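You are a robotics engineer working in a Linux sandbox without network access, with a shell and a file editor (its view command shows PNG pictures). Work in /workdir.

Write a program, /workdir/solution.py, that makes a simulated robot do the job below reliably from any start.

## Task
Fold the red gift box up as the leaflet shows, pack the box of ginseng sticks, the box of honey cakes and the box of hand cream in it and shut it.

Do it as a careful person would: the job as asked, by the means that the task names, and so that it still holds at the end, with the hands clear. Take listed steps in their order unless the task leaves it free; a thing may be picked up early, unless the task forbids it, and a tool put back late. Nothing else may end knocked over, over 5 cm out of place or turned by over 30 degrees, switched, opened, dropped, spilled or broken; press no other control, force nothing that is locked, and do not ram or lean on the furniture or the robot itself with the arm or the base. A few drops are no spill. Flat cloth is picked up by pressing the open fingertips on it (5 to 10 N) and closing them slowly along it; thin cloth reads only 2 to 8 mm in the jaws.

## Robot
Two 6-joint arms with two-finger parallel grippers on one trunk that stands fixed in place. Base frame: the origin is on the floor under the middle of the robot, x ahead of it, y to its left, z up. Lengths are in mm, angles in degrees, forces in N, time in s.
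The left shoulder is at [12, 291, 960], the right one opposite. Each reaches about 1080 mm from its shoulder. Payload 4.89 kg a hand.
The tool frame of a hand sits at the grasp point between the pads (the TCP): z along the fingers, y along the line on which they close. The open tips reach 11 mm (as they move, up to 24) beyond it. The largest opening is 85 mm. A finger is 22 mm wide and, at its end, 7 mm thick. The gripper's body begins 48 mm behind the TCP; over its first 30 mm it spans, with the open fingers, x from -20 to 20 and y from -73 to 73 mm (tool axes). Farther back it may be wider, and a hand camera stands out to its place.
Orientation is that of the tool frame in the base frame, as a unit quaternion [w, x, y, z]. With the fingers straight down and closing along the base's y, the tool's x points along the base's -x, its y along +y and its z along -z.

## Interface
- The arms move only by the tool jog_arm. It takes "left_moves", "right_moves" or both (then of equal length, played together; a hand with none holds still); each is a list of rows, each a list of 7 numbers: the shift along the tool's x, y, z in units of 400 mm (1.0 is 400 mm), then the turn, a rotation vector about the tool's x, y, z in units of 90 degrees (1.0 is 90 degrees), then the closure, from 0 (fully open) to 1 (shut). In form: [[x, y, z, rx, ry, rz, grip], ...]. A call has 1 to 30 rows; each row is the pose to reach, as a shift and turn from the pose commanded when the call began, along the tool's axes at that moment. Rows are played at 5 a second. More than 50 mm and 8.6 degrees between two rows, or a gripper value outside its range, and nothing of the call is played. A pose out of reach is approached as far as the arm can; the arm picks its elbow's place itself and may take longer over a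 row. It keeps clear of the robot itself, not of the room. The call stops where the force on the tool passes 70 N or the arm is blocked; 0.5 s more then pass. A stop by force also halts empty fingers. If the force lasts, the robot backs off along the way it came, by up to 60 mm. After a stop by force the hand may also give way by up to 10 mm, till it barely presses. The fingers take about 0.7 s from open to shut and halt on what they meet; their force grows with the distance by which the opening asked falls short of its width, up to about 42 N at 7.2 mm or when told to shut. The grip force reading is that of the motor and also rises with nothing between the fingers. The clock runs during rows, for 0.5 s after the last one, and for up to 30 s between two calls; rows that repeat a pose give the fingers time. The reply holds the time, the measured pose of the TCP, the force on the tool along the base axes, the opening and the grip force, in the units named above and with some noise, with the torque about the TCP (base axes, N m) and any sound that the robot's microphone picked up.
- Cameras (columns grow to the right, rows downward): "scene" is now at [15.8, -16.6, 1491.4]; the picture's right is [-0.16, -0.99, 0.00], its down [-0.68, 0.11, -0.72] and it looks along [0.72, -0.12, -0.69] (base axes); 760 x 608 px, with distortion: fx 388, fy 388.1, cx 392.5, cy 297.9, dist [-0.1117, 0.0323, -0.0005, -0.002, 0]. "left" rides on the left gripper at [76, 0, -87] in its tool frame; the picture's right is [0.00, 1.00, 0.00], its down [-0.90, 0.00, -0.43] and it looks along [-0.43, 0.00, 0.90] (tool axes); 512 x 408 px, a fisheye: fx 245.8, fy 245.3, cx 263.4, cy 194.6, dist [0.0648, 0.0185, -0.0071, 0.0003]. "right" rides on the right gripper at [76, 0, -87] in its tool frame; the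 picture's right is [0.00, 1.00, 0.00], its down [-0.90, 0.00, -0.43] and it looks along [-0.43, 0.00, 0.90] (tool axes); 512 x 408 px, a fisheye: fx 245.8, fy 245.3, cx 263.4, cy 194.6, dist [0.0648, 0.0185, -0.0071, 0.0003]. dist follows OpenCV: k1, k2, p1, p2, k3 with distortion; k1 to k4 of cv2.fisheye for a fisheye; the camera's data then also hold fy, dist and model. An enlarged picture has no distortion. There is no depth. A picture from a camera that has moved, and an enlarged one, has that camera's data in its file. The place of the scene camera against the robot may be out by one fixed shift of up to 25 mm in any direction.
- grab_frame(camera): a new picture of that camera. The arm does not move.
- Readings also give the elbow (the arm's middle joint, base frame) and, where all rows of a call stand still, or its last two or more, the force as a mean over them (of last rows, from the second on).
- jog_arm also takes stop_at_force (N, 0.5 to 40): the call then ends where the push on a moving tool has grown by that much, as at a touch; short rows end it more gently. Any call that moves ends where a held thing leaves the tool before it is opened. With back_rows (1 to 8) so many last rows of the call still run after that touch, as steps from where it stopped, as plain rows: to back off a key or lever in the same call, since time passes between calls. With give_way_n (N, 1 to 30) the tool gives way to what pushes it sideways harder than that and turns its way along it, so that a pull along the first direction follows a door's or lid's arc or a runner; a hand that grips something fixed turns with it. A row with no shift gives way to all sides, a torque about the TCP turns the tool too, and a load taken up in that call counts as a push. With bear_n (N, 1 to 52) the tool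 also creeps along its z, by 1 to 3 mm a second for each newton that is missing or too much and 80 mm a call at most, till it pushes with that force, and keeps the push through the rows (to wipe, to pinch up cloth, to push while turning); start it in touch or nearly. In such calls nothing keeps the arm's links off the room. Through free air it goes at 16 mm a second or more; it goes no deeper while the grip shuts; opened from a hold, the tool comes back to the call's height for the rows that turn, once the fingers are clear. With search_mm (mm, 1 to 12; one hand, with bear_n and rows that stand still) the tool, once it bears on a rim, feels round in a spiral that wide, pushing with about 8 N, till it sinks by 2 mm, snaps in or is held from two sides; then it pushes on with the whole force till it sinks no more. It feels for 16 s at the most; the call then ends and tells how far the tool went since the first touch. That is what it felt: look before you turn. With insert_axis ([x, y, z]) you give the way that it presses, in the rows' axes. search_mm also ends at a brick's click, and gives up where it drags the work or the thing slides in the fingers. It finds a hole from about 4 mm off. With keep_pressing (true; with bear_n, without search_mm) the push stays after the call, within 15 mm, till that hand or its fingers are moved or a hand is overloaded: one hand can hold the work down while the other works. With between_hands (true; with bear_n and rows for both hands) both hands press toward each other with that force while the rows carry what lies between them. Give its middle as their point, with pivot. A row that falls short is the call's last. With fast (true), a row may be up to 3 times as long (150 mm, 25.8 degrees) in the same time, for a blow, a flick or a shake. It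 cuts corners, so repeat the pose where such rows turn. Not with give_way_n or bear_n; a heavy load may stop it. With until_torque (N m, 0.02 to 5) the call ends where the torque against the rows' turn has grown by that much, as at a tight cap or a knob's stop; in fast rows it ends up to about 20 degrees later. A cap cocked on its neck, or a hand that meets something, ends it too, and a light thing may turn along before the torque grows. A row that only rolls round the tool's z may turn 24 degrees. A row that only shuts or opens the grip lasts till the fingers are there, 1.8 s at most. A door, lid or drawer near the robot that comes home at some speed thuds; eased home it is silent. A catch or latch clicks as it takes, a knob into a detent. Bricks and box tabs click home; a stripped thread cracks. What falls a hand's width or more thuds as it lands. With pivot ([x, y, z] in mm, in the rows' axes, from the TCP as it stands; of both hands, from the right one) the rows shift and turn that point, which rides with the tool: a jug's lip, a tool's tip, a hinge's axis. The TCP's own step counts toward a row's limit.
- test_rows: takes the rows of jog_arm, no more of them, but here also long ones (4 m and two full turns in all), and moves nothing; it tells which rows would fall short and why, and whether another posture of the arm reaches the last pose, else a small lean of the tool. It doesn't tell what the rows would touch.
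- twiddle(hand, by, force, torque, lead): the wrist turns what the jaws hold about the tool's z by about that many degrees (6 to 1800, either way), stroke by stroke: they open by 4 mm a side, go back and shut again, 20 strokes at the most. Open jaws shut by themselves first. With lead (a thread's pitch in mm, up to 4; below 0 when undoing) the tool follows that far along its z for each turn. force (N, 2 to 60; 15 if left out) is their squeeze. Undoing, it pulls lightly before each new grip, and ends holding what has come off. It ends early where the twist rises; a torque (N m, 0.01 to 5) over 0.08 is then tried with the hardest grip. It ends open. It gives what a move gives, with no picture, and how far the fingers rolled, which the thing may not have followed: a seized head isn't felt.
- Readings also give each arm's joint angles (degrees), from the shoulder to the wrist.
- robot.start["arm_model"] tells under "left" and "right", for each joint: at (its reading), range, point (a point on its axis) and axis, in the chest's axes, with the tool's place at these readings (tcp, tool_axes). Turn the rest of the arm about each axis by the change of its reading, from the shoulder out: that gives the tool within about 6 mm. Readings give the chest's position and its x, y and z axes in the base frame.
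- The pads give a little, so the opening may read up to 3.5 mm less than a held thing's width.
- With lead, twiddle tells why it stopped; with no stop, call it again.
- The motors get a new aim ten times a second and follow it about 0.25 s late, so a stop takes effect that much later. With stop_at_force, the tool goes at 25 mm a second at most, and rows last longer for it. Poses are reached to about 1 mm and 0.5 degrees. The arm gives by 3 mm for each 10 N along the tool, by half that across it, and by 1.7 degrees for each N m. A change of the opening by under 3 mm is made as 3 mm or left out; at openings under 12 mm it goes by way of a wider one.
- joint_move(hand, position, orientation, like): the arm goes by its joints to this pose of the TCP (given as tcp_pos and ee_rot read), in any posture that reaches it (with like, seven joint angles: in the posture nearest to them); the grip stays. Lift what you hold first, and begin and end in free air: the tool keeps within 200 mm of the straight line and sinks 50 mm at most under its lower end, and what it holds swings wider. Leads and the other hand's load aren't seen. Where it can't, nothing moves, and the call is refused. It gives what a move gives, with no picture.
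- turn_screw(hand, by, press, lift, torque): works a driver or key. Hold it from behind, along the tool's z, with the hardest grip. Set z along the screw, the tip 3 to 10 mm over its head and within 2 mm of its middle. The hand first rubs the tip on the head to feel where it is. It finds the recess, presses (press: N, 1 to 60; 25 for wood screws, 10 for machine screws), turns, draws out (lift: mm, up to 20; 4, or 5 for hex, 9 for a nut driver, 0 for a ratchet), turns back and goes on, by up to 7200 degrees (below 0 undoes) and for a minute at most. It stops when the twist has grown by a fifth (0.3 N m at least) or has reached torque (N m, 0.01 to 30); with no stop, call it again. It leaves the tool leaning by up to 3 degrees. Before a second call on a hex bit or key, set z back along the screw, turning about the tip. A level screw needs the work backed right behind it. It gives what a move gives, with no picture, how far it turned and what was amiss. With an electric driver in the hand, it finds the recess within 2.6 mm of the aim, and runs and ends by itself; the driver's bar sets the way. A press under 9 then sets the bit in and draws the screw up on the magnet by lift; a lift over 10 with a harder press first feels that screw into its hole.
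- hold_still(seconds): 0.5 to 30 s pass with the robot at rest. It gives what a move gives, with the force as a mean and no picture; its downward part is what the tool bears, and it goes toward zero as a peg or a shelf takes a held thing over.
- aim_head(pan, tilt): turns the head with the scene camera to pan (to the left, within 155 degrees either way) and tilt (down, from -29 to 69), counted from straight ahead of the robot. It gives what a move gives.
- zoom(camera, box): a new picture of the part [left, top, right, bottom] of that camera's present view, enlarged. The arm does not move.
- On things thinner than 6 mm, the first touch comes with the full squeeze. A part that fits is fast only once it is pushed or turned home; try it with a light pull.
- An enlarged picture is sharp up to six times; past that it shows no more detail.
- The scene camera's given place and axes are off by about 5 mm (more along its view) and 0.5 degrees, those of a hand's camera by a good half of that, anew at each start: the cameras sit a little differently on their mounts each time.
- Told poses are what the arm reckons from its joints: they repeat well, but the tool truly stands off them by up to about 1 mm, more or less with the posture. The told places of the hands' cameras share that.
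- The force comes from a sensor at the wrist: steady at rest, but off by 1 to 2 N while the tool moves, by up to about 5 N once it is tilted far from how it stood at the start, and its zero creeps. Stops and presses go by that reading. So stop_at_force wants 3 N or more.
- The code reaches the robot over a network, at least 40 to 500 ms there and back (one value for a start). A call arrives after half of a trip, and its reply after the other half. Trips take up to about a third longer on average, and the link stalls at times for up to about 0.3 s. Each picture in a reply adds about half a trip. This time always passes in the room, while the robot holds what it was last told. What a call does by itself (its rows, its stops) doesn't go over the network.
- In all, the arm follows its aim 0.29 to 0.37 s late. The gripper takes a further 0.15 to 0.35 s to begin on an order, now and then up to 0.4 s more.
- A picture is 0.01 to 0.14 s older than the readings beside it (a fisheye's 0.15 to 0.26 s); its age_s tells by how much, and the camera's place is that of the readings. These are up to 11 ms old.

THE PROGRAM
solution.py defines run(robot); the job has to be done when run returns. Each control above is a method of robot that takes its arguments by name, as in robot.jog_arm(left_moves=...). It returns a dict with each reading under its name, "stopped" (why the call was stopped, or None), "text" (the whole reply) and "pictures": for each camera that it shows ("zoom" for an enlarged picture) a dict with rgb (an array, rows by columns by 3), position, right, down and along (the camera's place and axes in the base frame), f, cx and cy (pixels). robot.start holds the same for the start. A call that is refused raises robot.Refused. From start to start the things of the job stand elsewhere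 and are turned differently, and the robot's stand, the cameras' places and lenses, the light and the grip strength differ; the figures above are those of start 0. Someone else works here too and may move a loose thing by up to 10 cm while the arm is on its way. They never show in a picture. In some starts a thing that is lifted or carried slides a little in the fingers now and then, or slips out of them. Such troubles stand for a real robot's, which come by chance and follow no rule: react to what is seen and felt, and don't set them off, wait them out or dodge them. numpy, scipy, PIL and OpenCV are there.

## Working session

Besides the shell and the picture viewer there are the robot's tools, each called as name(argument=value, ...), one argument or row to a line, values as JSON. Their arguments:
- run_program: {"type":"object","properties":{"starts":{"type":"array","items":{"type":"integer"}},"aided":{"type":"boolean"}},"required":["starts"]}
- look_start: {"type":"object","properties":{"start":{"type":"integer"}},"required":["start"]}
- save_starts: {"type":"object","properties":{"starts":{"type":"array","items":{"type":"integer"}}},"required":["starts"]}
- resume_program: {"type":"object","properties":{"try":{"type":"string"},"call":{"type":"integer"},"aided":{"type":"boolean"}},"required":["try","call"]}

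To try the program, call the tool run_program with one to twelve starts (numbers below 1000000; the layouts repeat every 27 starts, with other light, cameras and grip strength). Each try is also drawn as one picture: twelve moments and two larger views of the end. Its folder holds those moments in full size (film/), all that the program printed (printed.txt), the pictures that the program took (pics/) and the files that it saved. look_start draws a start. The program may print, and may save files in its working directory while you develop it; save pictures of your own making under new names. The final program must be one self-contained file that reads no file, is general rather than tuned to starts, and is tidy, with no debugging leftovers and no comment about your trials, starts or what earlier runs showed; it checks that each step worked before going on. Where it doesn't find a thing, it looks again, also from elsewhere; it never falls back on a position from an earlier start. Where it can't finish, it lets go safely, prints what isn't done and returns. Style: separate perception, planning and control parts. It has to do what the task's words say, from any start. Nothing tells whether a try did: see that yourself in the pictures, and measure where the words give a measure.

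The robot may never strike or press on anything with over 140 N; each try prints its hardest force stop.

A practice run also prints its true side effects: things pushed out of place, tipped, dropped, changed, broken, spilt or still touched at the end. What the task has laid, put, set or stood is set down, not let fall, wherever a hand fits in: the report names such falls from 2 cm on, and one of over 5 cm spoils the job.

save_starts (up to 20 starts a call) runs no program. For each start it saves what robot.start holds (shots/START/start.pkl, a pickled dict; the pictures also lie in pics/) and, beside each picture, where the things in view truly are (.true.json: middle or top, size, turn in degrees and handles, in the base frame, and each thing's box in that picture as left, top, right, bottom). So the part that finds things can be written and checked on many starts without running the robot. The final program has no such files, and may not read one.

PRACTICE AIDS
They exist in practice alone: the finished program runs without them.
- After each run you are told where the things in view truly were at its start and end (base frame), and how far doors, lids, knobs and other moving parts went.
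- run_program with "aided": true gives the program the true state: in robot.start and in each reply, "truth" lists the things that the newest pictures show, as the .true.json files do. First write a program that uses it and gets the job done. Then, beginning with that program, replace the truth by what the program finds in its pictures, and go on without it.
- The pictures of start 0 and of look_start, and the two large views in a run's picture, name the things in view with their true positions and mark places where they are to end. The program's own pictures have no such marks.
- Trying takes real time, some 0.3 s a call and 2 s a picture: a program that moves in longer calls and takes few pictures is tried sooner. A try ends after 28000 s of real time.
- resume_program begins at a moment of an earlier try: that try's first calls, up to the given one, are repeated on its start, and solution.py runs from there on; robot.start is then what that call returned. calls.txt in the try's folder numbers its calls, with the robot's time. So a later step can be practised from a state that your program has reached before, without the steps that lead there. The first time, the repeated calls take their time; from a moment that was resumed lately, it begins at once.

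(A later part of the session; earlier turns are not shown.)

```bash
cd /workdir && cat src/b_see.py
```

```text
# ======================================================================================
# Perception
# ======================================================================================

CAMERAS = ("scene", "left", "right")
CARD_REDNESS = 0.105
HAND_MOUNT_SPREAD = dict.fromkeys(SIDE.values(), [3, 3, 5, 0.4, 0.4, 0.4])


class View:
    """A picture with its camera. `mount` is the camera's error: a shift and a turn in its own axes."""

    def __init__(self, camera, picture, mount):
        self.camera, self.picture = camera, picture
        self.told_axes = unit(np.array([picture[k] for k in ("right", "down", "along")], float))
        self.position, self.axes = self.placed(mount)
        self.rgb = cv2.GaussianBlur(np.asarray(picture["rgb"], np.float32), (0, 0), 0.6)

    def placed(self, mount):
        position = self.picture["position"] + mount[:3] @ self.told_axes
        return position, cv2.Rodrigues(np.radians(mount[3:]))[0] @ self.told_axes

    def project(self, points):
        x, y, z = np.moveaxis((points - self.position) @ self.axes.T, -1, 0)
        data, k = self.picture, self.picture.get("dist")
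        if data.get("model") == "fisheye":
            radius = np.maximum(np.hypot(x, y), 1e-9)
            angle = np.arctan2(radius, z)
            seen = angle < 1.15
            scale = angle * np.polyval([*k[::-1], 1], angle ** 2) / radius
            x, y = x * scale, y * scale
        else:
            x, y = x / np.maximum(z, 1), y / np.maximum(z, 1)
            r2 = x * x + y * y
            seen = (z > 1) & (r2 < 2.5)
            if k is not None and len(k):
                scale = np.polyval([k[4], k[1], k[0], 1], r2)
                x, y = (x * scale + 2 * k[2] * x * y + k[3] * (r2 + 2 * x * x),
                        y * scale + 2 * k[3] * x * y + k[2] * (r2 + 2 * y * y))
        pixels = np.stack([data["cx"] + data["f"] * x, data["cy"] + data.get("fy", data["f"]) * y], -1)
        return np.where(seen[..., None], pixels, -100.0)

    def colours(self, points, image=None):
        """The picture at a two-dimensional array of points; black where they are out of view."""
        pixels = self.project(points).astype(np.float32)
        return cv2.remap(self.rgb if image is None else image, pixels[..., 0], pixels[..., 1], cv2.INTER_LINEAR)


def red_part(rgb):
    """Zero for wood and for grey, and linear in the colour, so blur doesn't shift an edge."""
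    return rgb @ np.float32([0.57, -1, 0.43])


def redness(rgb):
    return red_part(rgb) / (rgb.sum(-1) + 30)


def is_card(rgb):
    return redness(rgb) > CARD_REDNESS


def is_wood(rgb):
    r, g, b = np.moveaxis(rgb, -1, 0)
    return (redness(rgb) < 0.07) & (r > 1.25 * b + 12) & (g > 1.12 * b + 6) & (r > 80)


class Outline:
    """Points along the panels' edges and on their faces, as they lie on the flat blank."""

    def __init__(self, spacing=5.0):
        most = max(len(panel.corners) for panel in PANELS.values())
        self.normals = np.zeros((len(PANELS), most, 2))
        self.offsets = np.ones((len(PANELS), most))
        edges, faces = [], []
        for index, panel in enumerate(PANELS.values()):
            corners = np.array(panel.corners, float)
            for k, (a, b, kind) in enumerate(zip(corners, np.roll(corners, -1, 0), panel.edges)):
                normal = unit(vec(b[1] - a[1], a[0] - b[0]))
                normal *= np.sign(normal @ (a - corners.mean(0)))
                self.normals[index, k], self.offsets[index, k] = normal, normal @ a
                count = 0 if kind == "-" else int(np.linalg.norm(b - a) / spacing)
                edges += [(index, kind == "c", *(a + (b - a) * (j + 1) / (count + 1) + normal * (kind == "f")), *normal)
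                          for j in range(count)]
            low, high = corners.min(0) + 10, corners.max(0) - 5
            faces += [(index, x, y, CARD / 2) for x in np.arange(low[0], high[0], 26)
                      for y in np.arange(low[1], high[1], 26)
                      if (self.normals[index] @ (x, y) < self.offsets[index]).all()]
        edges, faces = np.array(edges), np.array(faces)
        self.panel, self.cut = edges[:, 0].astype(int), edges[:, 1] > 0
        self.point, self.outward = edges[:, 2:4], np.pad(edges[:, 4:], ((0, 0), (0, 1)))
        self.face_panel, self.face_point = faces[:, 0].astype(int), faces[:, 1:]

    def cast(self, placements, eye, points):
        """How far from the eye the rays through the points meet card, and whether that is on a face."""
        rotations, shifts = placements
        start = np.einsum("pji,pj->pi", rotations, eye - shifts)
        rays = unit(points - eye) @ rotations
        near = np.where(start[:, 2] > CARD / 2, CARD, 0.0)
        hits = []
        for level in (near, CARD - near):
            reach = (level - start[:, 2])[:, None] / (rays[..., 2] + 1e-12)
            flat = start[:, None, :2] + reach[..., None] * rays[..., :2]
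            inside = (flat @ self.normals.transpose(0, 2, 1) <= self.offsets[:, None]).all(-1)
            hits.append(np.where(inside & (reach > 0), reach, np.inf).min(0))
        return np.minimum(*hits), np.isfinite(hits[0]) & (hits[0] <= hits[1])


OUTLINE = Outline()


def place_points(placements, panel, points):
    return np.einsum("nij,nj->ni", placements[0][panel], points) + placements[1][panel]


class Edges:
    """The points of the box's edges at which a view should show red giving way to another colour."""

    def __init__(self, view, box):
        placements = rotations, shifts = box.placements()
        panel, cut = OUTLINE.panel, OUTLINE.cut
        face = rotations[panel, :, 2]
        upper = ((view.position - shifts[panel]) * face).sum(1) > CARD / 2
        flat = np.c_[OUTLINE.point, CARD * upper]
        point = place_points(placements, panel, flat)
        outward = np.einsum("nij,nj->ni", rotations[panel], OUTLINE.outward)
        along, ray = np.cross(face, outward), unit(point - view.position)
        across = unit(np.cross(ray, along))
        across *= np.sign((across * outward).sum(1))[:, None]
        distance = np.linalg.norm(point - view.position, axis=1)
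        pixel = np.maximum(distance / view.picture["f"], 0.6)
        steps = np.stack([-1.2 - 1.5 * pixel, 0.3 + 0.2 * pixel, 1.3 * pixel, 4 + 2 * pixel])
        reach, on_face = (a.reshape(4, -1) for a in OUTLINE.cast(
            placements, view.position, (point + steps[..., None] * across).reshape(-1, 3)))
        bare = np.isinf(reach[2:]).all(0)
        keep = ((abs((face * ray).sum(1)) > 0.2) & on_face[0] & (abs(reach[0] - distance) < 5 - 5 * steps[0])
                & (bare | cut & ~on_face[1] & ~on_face[2] & (reach[1:3] > distance - 3).all(0)))
        self.view = view
        self.panel, self.flat, self.point, self.along, self.across, self.pixel, self.bare = (
            a[keep] for a in (panel, flat, point, along, across, pixel, bare))

    def shifts(self, reach):
        """How far outward of each point the nearest such edge lies in the picture; nan for none within reach."""
        if not len(self.point):
            return np.zeros(0)
        reach = np.broadcast_to(reach, self.pixel.shape)
        half = int((2 * reach / self.pixel).max()) + 12
        offsets = np.arange(-half, half + 1) * self.pixel[:, None] / 2
        rgb = self.view.colours(self.point[:, None] + offsets[..., None] * self.across[:, None])
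        red, share, light = red_part(rgb), redness(rgb), rgb.sum(-1)

        def at(values, steps):
            return np.roll(values, -steps, 1)

        drop = at(red, -2) - at(red, 2)
        inside = at(share, -4)
        outside = np.min([at(share, k) for k in range(1, 6)], 0)
        gripper = (at(share, 11) < 0.07) & (at(light, 11) < 0.8 * at(light, -4))
        found = ((drop >= at(drop, -1)) & (drop > at(drop, 1)) & (drop > 0.22 * at(red, -4)) & ~gripper
                 & (inside > CARD_REDNESS) & (outside < 0.65 * inside) & (abs(offsets) <= reach[:, None]))
        best = np.arange(len(drop)), np.where(found, abs(offsets), np.inf).argmin(1)
        before, peak, after = at(drop, -1)[best], drop[best], at(drop, 1)[best]
        fraction = (after - before) / np.maximum(4 * peak - 2 * before - 2 * after, 1e-6)
        return np.where(found.any(1), offsets[best] + fraction * self.pixel / 2, np.nan)

    def weights(self):
        """Points that crowd together in the picture share their vote."""
        rays = self.point - self.view.position
        apart = np.sqrt(np.maximum(2 - 2 * unit(rays) @ unit(rays).T, 0)) * np.linalg.norm(rays, axis=1)
        return 1 / np.maximum(1 - apart / 5, 0).sum(0)

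    def contradicted(self):
        """Points with wood where the card should be, or card where there should be none."""
        if not len(self.point):
            return np.zeros(0, bool)
        offsets = (2.5 + 1.5 * self.pixel)[:, None] * vec(-1, 1)
        rgb = self.view.colours(self.point[:, None] + offsets[..., None] * self.across[:, None])
        return is_wood(rgb[:, 0]) | self.bare & is_card(rgb[:, 1])


def support(views, box):
    """How many edge points the views confirm, and how many they contradict."""
    edges = [Edges(view, box) for view in views]
    return (sum(np.isfinite(e.shifts(1.5 + e.pixel / 2)).sum() for e in edges),
            sum(e.contradicted().sum() for e in edges))


def search_box(view, box, reach, step, turns):
    """The best match of the box's shape to the red in the view, on a grid of places round `box`."""
    evidence = cv2.GaussianBlur(is_card(view.rgb) - 0.7 * is_wood(view.rgb).astype(np.float32), (0, 0), 1.5)
    edges = Edges(view, box)
    faces = box.from_base(place_points(box.placements(), OUTLINE.face_panel, OUTLINE.face_point))
    ring = box.from_base((edges.point + 14 * edges.across)[edges.bare][::4])
    points, signs = np.vstack([faces, ring]), np.r_[np.ones(len(faces)), -np.ones(len(ring))]
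    grid = np.arange(-reach, reach + 1, step)
    shifts = np.array([(x, y, 0.0) for x in grid for y in grid])
    scores = np.array([view.colours(replace(box, yaw=box.yaw + t).to_base(points) + shifts[:, None], evidence) @ signs
                       for t in turns])
    t, s = np.unravel_index(scores.argmax(), scores.shape)
    return replace(box, origin=box.origin + shifts[s], yaw=wrap(box.yaw + turns[t]))


def scan_fold(views, box, name, low, high, step=2.5):
    """The fold angle in a range that explains most edges; where the views can't tell, the one that `box` has."""
    carried = {name}
    for other, panel in PANELS.items():
        if panel.parent in carried:
            carried.add(other)
    moves = np.array([panel in carried for panel in PANELS])
    hinge, axis = vec(*PANELS[name].hinge, 0), PANELS[name].axis

    def score(angle):
        total = -0.1 * min(abs(angle - box.folds[name]), 50)
        for view in views:
            edges = Edges(view, box.folded({name: angle}))
            radius = np.linalg.norm(np.cross(edges.flat - hinge, axis), axis=1)
            slack = 2 + np.radians(step) * radius * moves[edges.panel]
            merit = np.nan_to_num(1 - (edges.shifts(slack) / slack) ** 2) - 0.5 * edges.contradicted()
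            total += merit @ edges.weights()
        return total

    return max(np.arange(low, high + step, step), key=score)


def fit_box(views, box, mounts, fold_spread, height_spread=0.0, mount_spread=None, reaches=(10, 5, 3, 2.5)):
    """Robust least squares on the edges. What is given a spread is fitted along with the box's place.
    Returns the box and the cameras' mounts."""
    mount_spread = mount_spread or {}
    names, cameras = list(fold_spread), list(mount_spread)
    spread = np.concatenate([[30, 30, height_spread + 1e-6, 10], list(fold_spread.values()), *mount_spread.values()])

    def state(p):
        folds = {name: box.folds[name] + d for name, d in zip(names, p[4:])}
        errors = {camera: mounts[camera] + d for camera, d in zip(cameras, p[4 + len(names):].reshape(-1, 6))}
        return Box(box.origin + p[:3], box.yaw + p[3], {**box.folds, **folds}), {**mounts, **errors}

    def residuals(p, matches):
        fitted, errors = state(p)
        placements, parts = fitted.placements(), []
        for view, panel, flat, plane, pixel in matches:
            position, axes = view.placed(errors[view.camera])
            parts.append((((place_points(placements, panel, flat) - position) @ axes.T) * plane).sum(1) / pixel)
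        return np.concatenate(parts)

    p = np.zeros(len(spread))
    for reach in reaches:
        fitted, errors = state(p)
        matches = []
        for view in views:
            view.position, view.axes = view.placed(errors[view.camera])
            edges = Edges(view, fitted)
            shifts = edges.shifts(reach)
            ok = np.isfinite(shifts)
            rays = edges.point[ok] + shifts[ok, None] * edges.across[ok] - view.position
            planes = unit(np.cross(rays, edges.along[ok])) @ view.axes.T
            matches.append((view, edges.panel[ok], edges.flat[ok], planes, np.hypot(edges.pixel[ok], 0.7)))
        error = residuals(p, matches)
        slopes = np.stack([(residuals(p + d, matches) - error) / 0.01 for d in np.eye(len(p)) * 0.01], 1)
        step = np.zeros(len(p))
        for scale in (reach, reach / 2, reach / 4, reach / 4):
            weighted = slopes.T / (1 + ((error + slopes @ step) / scale) ** 2) / 4
            step = -np.linalg.solve(weighted @ slopes + np.diag(spread ** -2.0), weighted @ error + p / spread ** 2)
        p += step
    fitted, errors = state(p)
    for view in views:
        view.position, view.axes = view.placed(errors[view.camera])
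    return fitted, errors


class Tones:
    """The hue, saturation and brightness of each pixel, taken against the table in the same picture."""

    def __init__(self, rgb):
        red, green, blue = np.moveaxis(np.log(rgb + 4), -1, 0)
        tone, wood = np.stack([red - green, blue - green, green], -1), is_wood(rgb)
        if wood.any():
            tone -= np.median(tone[wood & (green >= np.median(green[wood]))], 0)
        self.hue = np.degrees(np.arctan2(tone[..., 1], tone[..., 0]))
        self.saturation, self.brightness = np.hypot(tone[..., 0], tone[..., 1]), tone[..., 2]

    def of(self, good, saturation, brightness=-0.7):
        return (abs(wrap(self.hue - good.hue)) < 22) & (self.saturation > saturation) & (self.brightness > brightness)


def plane_grid(middle, reach, step):
    x, y = np.meshgrid(*[np.arange(-reach, reach + step, step)] * 2)
    return middle + np.stack([x, y, 0 * x], -1)


def patches(mask, step):
    """The outlines of a mask's patches, with specks left out and print filled in."""
    mask = np.uint8(mask)
    for operation, size in ((cv2.MORPH_OPEN, 3), (cv2.MORPH_CLOSE, 14), (cv2.MORPH_OPEN, 10)):
        brush = cv2.getStructuringElement(cv2.MORPH_ELLIPSE, (int(size / step) | 1,) * 2)
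        mask = cv2.morphologyEx(mask, operation, brush)
    return cv2.findContours(mask, cv2.RETR_EXTERNAL, cv2.CHAIN_APPROX_NONE)[0]


def find_good(view, good, middle, reach):
    """The spot of the patch that best has the good's hue and size, on the level of `middle`; or None."""
    step = max(reach / 200, 1.0)
    points = plane_grid(middle, reach, step)
    tones = Tones(view.colours(points))
    best, least = None, 0.3 + reach / 2500
    for contour in (c for level in (0.08, 0.12, 0.17, 0.23, 0.3) for c in patches(tones.of(good, level), step)):
        centre, size, angle = cv2.minAreaRect(contour)
        heading = angle if size[0] > size[1] else angle + 90
        centre = points[0, 0] + step * vec(*centre, 0)
        eye = view.position - centre
        flank = eye * (1, 1, 0) * GOOD_HEIGHT / (eye[2] + GOOD_HEIGHT)
        expected = vec(good.length, good.width) + abs(flank @ turn(Z, heading))[:2]
        misfit = (abs(step * (vec(max(size), min(size)) + 1) - expected).sum() / 100
                  + 1 - cv2.contourArea(cv2.convexHull(contour)) / max(size[0] * size[1], 1))
        if misfit < least:
            best, least = Spot(centre - flank / 2, heading), misfit
    return best


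def share_in_box(view, good, box, height):
    """How much of the good's top shows inside the box, on the level of `height`."""
    points = plane_grid(height * Z, 200, 2)
    inside = (abs(points[..., 0]) < 90) & (abs(points[..., 1]) < WALL_Y)
    return 4 * (Tones(view.colours(box.to_base(points))).of(good, 0.12, -1.2) & inside).sum() / good.length / good.width


def table_share(view, middle, points):
    """For each point, the share of its surroundings that shows table top or card."""
    grid = plane_grid(middle, 300, 5)
    rgb = view.colours(grid)
    tones = Tones(rgb)
    solid = is_card(rgb) | (tones.brightness > -0.45) & (tones.saturation < 0.25)
    return [solid[np.linalg.norm(grid - point, axis=-1) < 50].mean() for point in points]


class Eyes:
    """Takes the pictures, and keeps the cameras' errors as measured on the flat blank."""

    def __init__(self, robot):
        self.robot = robot
        self.mounts = {camera: np.zeros(6) for camera in CAMERAS}
        self.calibrated = False
        self.scene = None

    def view(self, camera):
        picture = self.robot.grab_frame(camera=camera)["pictures"][camera]
        if camera == "scene":
            self.scene = picture
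        return View(camera, picture, self.mounts[camera])

    def aim(self, point):
        x, y, z = point - self.scene["position"]
        self.robot.aim_head(pan=np.degrees(np.arctan2(y, x)), tilt=np.degrees(np.arctan2(-z, np.hypot(x, y))))
        return self.view("scene")

    def close_up(self, points):
        """An enlarged part of the scene camera's view that holds the points."""
        pixels = View("scene", self.scene, self.mounts["scene"]).project(np.reshape(points, (-1, 3)))
        size = vec(*np.shape(self.scene["rgb"])[1::-1])
        low, high = pixels.min(0) - 15, pixels.max(0) + 15
        half = size / 2 * np.clip(((high - low) / size).max(), 1 / 6, 1)
        centre = np.clip((low + high) / 2, half, size - half)
        reply = self.robot.zoom(camera="scene", box=[int(round(v)) for v in (*(centre - half), *(centre + half))])
        return View("scene", reply["pictures"]["zoom"], self.mounts["scene"])

    def box_views(self, box):
        views = [self.view(camera) for camera in SIDE.values()]
        corners = place_points(box.placements(), OUTLINE.panel, np.pad(OUTLINE.point, ((0, 0), (0, 1))))
        return views + [self.close_up(corners)] if self.calibrated else views

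    def find_blank(self, expected):
        """The rough place of the flat blank, from the head; it turns if the blank isn't in view."""
        for offset in (None, 0, -350, 350):
            view = self.view("scene") if offset is None else self.aim(expected + offset * Y)
            box = search_box(view, Box(expected, 0), 350, 25, np.arange(-180, 180, 10))
            box = search_box(view, box, 24, 6, np.arange(-8, 9, 2))
            faces = place_points(box.placements(), OUTLINE.face_panel, OUTLINE.face_point)
            if is_card(view.colours(faces[None])).mean() > 0.55:
                return box, view
        raise Mishap("the flat blank is nowhere to be seen")

    def calibrate(self, box, views):
        """Fits the errors of all cameras to the flat blank, seen by the hands from several sides."""
        box, self.mounts = fit_box(views, box, self.mounts, {}, 0, HAND_MOUNT_SPREAD)
        scene = self.close_up(plane_grid(box.to_base(vec(0, 90, 0)), 240, 240))
        apparent = search_box(scene, search_box(scene, box, 72, 6, [-2, 0, 2]), 6, 2, [-1, 0, 1])
        self.mounts["scene"] = self.mounts["scene"] + np.r_[scene.told_axes @ (box.origin - apparent.origin), 0, 0, 0]
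        spread = {**dict.fromkeys(SIDE.values(), [2, 2, 2, 0.3, 0.3, 0.3]), "scene": [20, 20, 20, 0.6, 0.6, 0.6]}
        box, self.mounts = fit_box(views + [scene], box, self.mounts, {}, 0, spread)
        self.calibrated = True
        return box

    def track(self, box, doubts):
        """The box as it is now. `doubts` gives a range for each fold that may be far from what `box` has."""
        views = self.box_views(box)
        spread = {name: 3 if abs(angle) > 5 else 1 for name, angle in box.folds.items() if name != "floor"}
        unknown = (0, {}) if self.calibrated else (3, HAND_MOUNT_SPREAD)
        for start in (box, *views[::-1]):
            if isinstance(start, View):
                start = search_box(start, box, 132, 12, np.arange(-32, 33, 4))
                start = search_box(views[-1], start, 12, 3, np.arange(-4, 5, 2)) if self.calibrated else start
            found = fit_box(views, start, self.mounts, spread, *unknown)[0]
            for name, (low, high) in doubts.items():
                found = found.folded({name: scan_fold(views, found, name, low, high)})
            if doubts:
                found = fit_box(views, found, self.mounts, spread, *unknown, reaches=(4, 2.5))[0]
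            confirmed, contradicted = support(views, found)
            if confirmed > 60 + 5 * contradicted:
                return found
        raise Mishap("the gift box can't be made out")

    def spot_from_head(self, good, middle, reach):
        spot = find_good(self.close_up(plane_grid(middle, reach * 0.8, reach * 0.8)), good, middle, reach)
        return spot and find_good(self.close_up(plane_grid(spot.middle, 120, 120)), good, spot.middle, 160)

    def spot_from_hand(self, hand, good, middle):
        return find_good(self.view(SIDE[hand]), good, middle, 200)

    def sees_in_box(self, good, box, height, hand=None):
        view = self.view(SIDE[hand]) if hand else self.close_up(plane_grid(box.origin + 40 * Z, 150, 150))
        return share_in_box(view, good, box, height) > 0.2

    def sees_past(self, hand, points):
        """Whether the hand's camera finds no card at most of the points."""
        return is_card(self.view(SIDE[hand]).colours(points[None])).mean() < 0.5
```

```bash
cd /workdir && cat src/a_model.py src/d_control.py
```

```text
"""Folds the red gift box, packs the three small boxes in it and shuts it.

The box frame lies on the table under the middle of the box's floor: x runs along the long
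side to the right, y towards the lid, z up. Lengths are in mm, angles in degrees, forces in N.
A fold angle is 0 on the flat blank and 90 on the finished box.
"""
import re
from dataclasses import dataclass, field, replace
from functools import partial
from typing import NamedTuple

import cv2
import numpy as np
from scipy.spatial.transform import Rotation


# ======================================================================================
# Geometry, and the things of the job
# ======================================================================================

def vec(*values):
    return np.array(values, float)


def sind(degrees):
    return np.sin(np.radians(degrees))


def cosd(degrees):
    return np.cos(np.radians(degrees))


def unit(v):
    return v / np.linalg.norm(v, axis=-1, keepdims=True)


def wrap(degrees):
    return (degrees + 180) % 360 - 180


def turn(axis, degrees):
    return cv2.Rodrigues(np.radians(degrees) * np.asarray(axis, float))[0]


def direction(degrees):
    return vec(cosd(degrees), sind(degrees), 0)


class Mishap(Exception):
    """Something didn't go as planned; the step has to be begun again or given up."""


X, Y, Z = np.eye(3)
LEFT, RIGHT = -1, 1
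FRONT, BACK = -1, 1
SIDE = {LEFT: "left", RIGHT: "right"}
WALL = {FRONT: "front", BACK: "back"}

CARD = 3.0          # thickness
WALL_Y = 59.0       # hinges of the front and back walls
EAR_X = 95.0        # hinges of the ears
SIDE_X = 98.3       # hinges of the outer side walls
WING_X = 87.0       # hinges of the lid's wings
RIM_Z = 76.5        # the lid's hinge on the finished box
LID_LENGTH = 114.4


class Panel(NamedTuple):
    """A convex piece of the blank. Each corner comes with the kind of the edge that starts there:
    "c" is cut, "f" is a fold and "-" is not straight enough to be measured."""
    parent: str
    hinge: tuple
    axis: np.ndarray
    corners: list
    edges: str


def blank_panels():
    def oblong(x, y0, y1):
        return [(-x, y0), (x, y0), (x, y1), (-x, y1)]

    flap = [(81, 248.4), (81, 299), (78.6, 308), (72, 314.6), (63, 317)]
    panels = {
        "floor": Panel("", (0, 0), X, oblong(SIDE_X, -WALL_Y, WALL_Y), "ffff"),
        "front": Panel("floor", (0, -WALL_Y), -X, [(96, -59), (-96, -59), (-96, -134.5), (-12, -134.5),
                                                   (12, -134.5), (96, -134.5)], "ffc-cf"),
        "back": Panel("floor", (0, WALL_Y), X, oblong(96, WALL_Y, 134), "ffff"),
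        "lid": Panel("back", (0, 134), X, oblong(WING_X, 134, 248.4), "ffff"),
        "flap": Panel("lid", (0, 248.4), X, flap + [(-x, y) for x, y in flap[::-1]], "cccccccccf"),
    }
    ear = [(95, 62), (146, 62.5), (149, 66), (149, 117), (125, 130.5), (95, 132)]
    wing = [(87, 138), (98, 139), (120, 149), (140, 168), (152, 187), (152, 219), (87, 243)]
    outer = [(SIDE_X, -60.5), (173.3, -60.5), (173.3, 60.5), (SIDE_X, 60.5)]
    strip = [(173.3, -57), (180.1, -57), (180.1, 57), (173.3, 57)]
    inner = [(180.1, -57), (254, -53), (254, -17), (254, 17), (254, 53), (180.1, 57)]
    for side, name in SIDE.items():
        parts = [("front ear", "front", EAR_X, [(x, -y) for x, y in ear], "c-cccf"),
                 ("back ear", "back", EAR_X, ear, "c-cccf"),
                 ("wing", "lid", WING_X, wing, "ccccccf"),
                 ("outer", "floor", SIDE_X, outer, "cfcf"),
                 ("strip", f"{name} outer", 173.3, strip, "----"),
                 ("inner", f"{name} strip", 180.1, inner, "c-c-cf")]
        for part, parent, x, corners, edges in parts:
            panels[f"{name} {part}"] = Panel(parent, (side * x, 0), -side * Y,
                                             [(side * a, b) for a, b in corners], edges)
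    return panels


PANELS = blank_panels()


@dataclass
class Box:
    """Where the gift box is in the base frame, and how far its panels are folded."""
    origin: np.ndarray
    yaw: float
    folds: dict = field(default_factory=lambda: dict.fromkeys(PANELS, 0.0))

    @property
    def axes(self):
        return turn(Z, self.yaw)

    def to_base(self, points):
        return self.origin + np.asarray(points, float) @ self.axes.T

    def from_base(self, points):
        return (points - self.origin) @ self.axes

    def folded(self, folds):
        return replace(self, folds={**self.folds, **folds})

    def placements(self):
        """Rotations and shifts that take each panel from the flat blank to the base frame."""
        placed = {"": (self.axes, self.origin)}
        for name, panel in PANELS.items():
            rotation, shift = placed[panel.parent]
            hinge = vec(*panel.hinge, CARD / 2)
            fold = turn(panel.axis, self.folds[name])
            placed[name] = rotation @ fold, shift + rotation @ (hinge - fold @ hinge)
        return tuple(np.array([placed[name][k] for name in PANELS]) for k in (0, 1))


class Good(NamedTuple):
    name: str
    length: float
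    width: float
    hue: float      # see Tones


class Spot(NamedTuple):
    """Where a good lies: the middle of its top face and the direction of its length."""
    middle: np.ndarray
    heading: float


GOODS = [Good("box of ginseng sticks", 125, 54, 271),
         Good("box of honey cakes", 110, 52, 123),
         Good("box of hand cream", 120, 42, 167)]
GOOD_HEIGHT = 17.0
TRAY_FLOOR = 4.0
ROUGH_TABLE_HEIGHT = 725.0      # only to start the search; the cameras and the fingers measure it



# ======================================================================================
# Control
# ======================================================================================

ROWS_PER_CALL = 30
SHIFT_UNIT, TURN_UNIT = 400.0, 90.0
STIFFNESS = 3.3     # N/mm along the tool


class Aim(NamedTuple):
    """What a row of jog_arm commands, in the base frame."""
    tcp: np.ndarray
    axes: np.ndarray
    gap: float


def rows_between(start, aims, step):
    """Aims no more than `step` mm and 8 degrees apart, from `start` through the given ones."""
    rows = []
    for aim in aims:
        swing = Rotation.from_matrix(start.axes.T @ aim.axes).as_rotvec()
        count = int(max(np.linalg.norm(aim.tcp - start.tcp) / step, np.degrees(np.linalg.norm(swing)) / 8)) + 1
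        for share in np.arange(1, count + 1) / count:
            rows.append(Aim(start.tcp + share * (aim.tcp - start.tcp),
                            start.axes @ Rotation.from_rotvec(share * swing).as_matrix(),
                            start.gap + share * (aim.gap - start.gap)))
        start = aim
    return rows


def jog_row(start, aim):
    shift = start.axes.T @ (aim.tcp - start.tcp) / SHIFT_UNIT
    swing = Rotation.from_matrix(start.axes.T @ aim.axes).as_rotvec(degrees=True) / TURN_UNIT
    return [float(v) for v in (*shift, *swing, np.clip(1 - aim.gap / FULL_GAP, 0, 1))]


class Arms:
    """Moves the hands through poses given in `frame`, and reads what they feel in that frame."""

    def __init__(self, robot, frame):
        self.robot, self.frame = robot, frame
        self.reading, self.clicks = robot.start, 0
        self.aims = {hand: self.measured(hand, min(self.gap(hand), FULL_GAP)) for hand in SIDE}
        self.unsure = set()     # hands whose commanded pose was lost in a stop

    def read(self, hand, name):
        return np.array(self.reading[f"{SIDE[hand]}_{name}"], float)

    def measured(self, hand, gap):
        axes = Rotation.from_quat(np.roll(self.read(hand, "ee_rot"), -1)).as_matrix()
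        return Aim(self.read(hand, "tcp_pos"), axes, gap)

    def in_frame(self, aim):
        return Pose(aim.tcp + aim.axes[:, 2] * tip_reach(aim.gap), aim.axes, aim.gap).in_frame(self.frame)

    def pose(self, hand):
        return self.in_frame(self.aims[hand])

    def tip(self, hand):
        return self.in_frame(self.measured(hand, self.aims[hand].gap)).tip

    def gap(self, hand):
        return float(self.read(hand, "finger_gap"))

    def force(self, hand):
        averaged = f"{SIDE[hand]}_mean force" in self.reading
        return self.read(hand, "mean force" if averaged else "contact_force") @ self.frame.axes

    def is_loaded(self, hand):
        return np.linalg.norm(self.force(hand)) > 3.5

    def take(self, reply):
        self.reading = reply
        self.clicks += sum(line.count("click") for line in reply["text"].splitlines() if line.startswith("heard"))

    def wait(self, seconds):
        self.take(self.robot.hold_still(seconds=seconds))

    def go(self, hand, *poses, **options):
        return self.go_together({hand: poses}, **options)

    def go_together(self, ways, step=40.0, limit=None):
        """Returns False if the push grew by `limit` on the way. Any other hindrance is a mishap."""
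        ways = {hand: [Aim(pose.tcp, pose.axes, pose.gap) for pose in (p.in_base(self.frame) for p in way)]
                for hand, way in ways.items()}
        while any(ways.values()):
            self.recover_aims()
            ways = {hand: rows_between(self.aims[hand], way, step) for hand, way in ways.items() if way}
            resting = {hand: [aim] for hand, aim in self.aims.items() if hand not in ways and self.is_loaded(hand)}
            count = min(max(map(len, ways.values())), ROWS_PER_CALL)
            played, stop = self.play({hand: (way + way[-1:] * count)[:count] for hand, way in ways.items()}, limit)
            touched = "as much as was asked" in stop
            if stop and not touched and "left the tool" not in stop:
                raise Mishap(stop)
            if stop and resting:
                self.play(resting)
            if touched:
                return False
            ways = {hand: way[min(played, len(way) - bool(stop)):] for hand, way in ways.items()}
        return True

    def play(self, rows, limit=None):
        """One call of jog_arm. Returns how many rows were played, and why it stopped if it did.
        A stop makes the robot forget what both hands were aiming at."""
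        moves = {f"{SIDE[hand]}_moves": [jog_row(self.aims[hand], aim) for aim in aims] for hand, aims in rows.items()}
        self.take(self.robot.jog_arm(**moves, **({"stop_at_force": limit} if limit else {})))
        shortfall = re.search(r"\w+ hand out of reach.*", self.reading["text"])
        stop = self.reading["stopped"] or (shortfall[0] if shortfall else "")
        row = re.search(r"row (\d+)", stop)
        played = int(row[1]) if row else max(map(len, rows.values()))
        self.aims.update({hand: aims[played - 1] for hand, aims in rows.items()})
        if stop:
            self.aims = {hand: self.measured(hand, aim.gap) for hand, aim in self.aims.items()}
            self.unsure = set(SIDE)
        return played, stop

    def recover_aims(self):
        """A hand at rest in free air stands where it is commanded."""
        if not all(map(self.is_loaded, self.unsure)):
            self.wait(0.5)
            for hand in [hand for hand in self.unsure if not self.is_loaded(hand)]:
                self.aims[hand] = self.measured(hand, self.aims[hand].gap)
                self.unsure.remove(hand)

    def set_gap(self, hand, gap):
        self.go(hand, *[self.pose(hand).opened(gap)] * 4)

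    def press(self, hand, contact, force):
        """Bears down with the force where the fingers are expected to touch at the pose `contact`."""
        zero = self.force(hand)
        self.go(hand, contact.moved(z=6))
        pose = contact.moved(z=-force / 3.6)
        for _ in range(4):
            self.go(hand, pose, step=3)
            excess = self.force(hand) - zero - force * Z
            if np.linalg.norm(excess) < 0.12 * force + 1:
                break
            pose = pose.moved(*(excess / STIFFNESS))

    def land(self, poses, force):
        """Lowers the hands till each bears on the table with about that force.
        Returns for each the height at which it begins to touch, and the force reading in free air."""
        self.go_together({hand: [pose.level(7)] * 3 for hand, pose in poses.items()})
        zeros = {hand: self.force(hand) for hand in poses}
        heights = dict.fromkeys(poses, 2.0)
        for _ in range(8):
            self.go_together({hand: [pose.level(heights[hand])] * 4 for hand, pose in poses.items()}, step=3)
            loads = {hand: (self.force(hand) - zeros[hand])[2] for hand in poses}
            touch = {hand: heights[hand] + loads[hand] / STIFFNESS for hand in poses}
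            if all(abs(load - force) < 1.2 for load in loads.values()):
                return touch, zeros
            heights = {hand: touch[hand] - (1.8 if loads[hand] < 0.8 else force / STIFFNESS) for hand in poses}
        raise Mishap("the fingers find no table")

    def bear_on_edge(self, hand, pose_at, force, outward):
        """Presses a pad on an edge of the flat card. Returns the squeeze that gives the force."""
        clear = pose_at(0, -8)
        self.go(hand, clear.moved(z=100))
        touch, zeros = self.land({hand: clear}, 3.5)
        lift, squeeze = touch[hand] - 3 / STIFFNESS - clear.tip[2], force / 2.5
        for _ in range(6):
            self.go(hand, pose_at(0, squeeze).moved(z=lift), step=3)
            missing = force - (self.force(hand) - zeros[hand]) @ outward
            if missing < 1:
                return squeeze
            squeeze += min(4, missing / 1.6)
        raise Mishap("the pad finds no edge")
```

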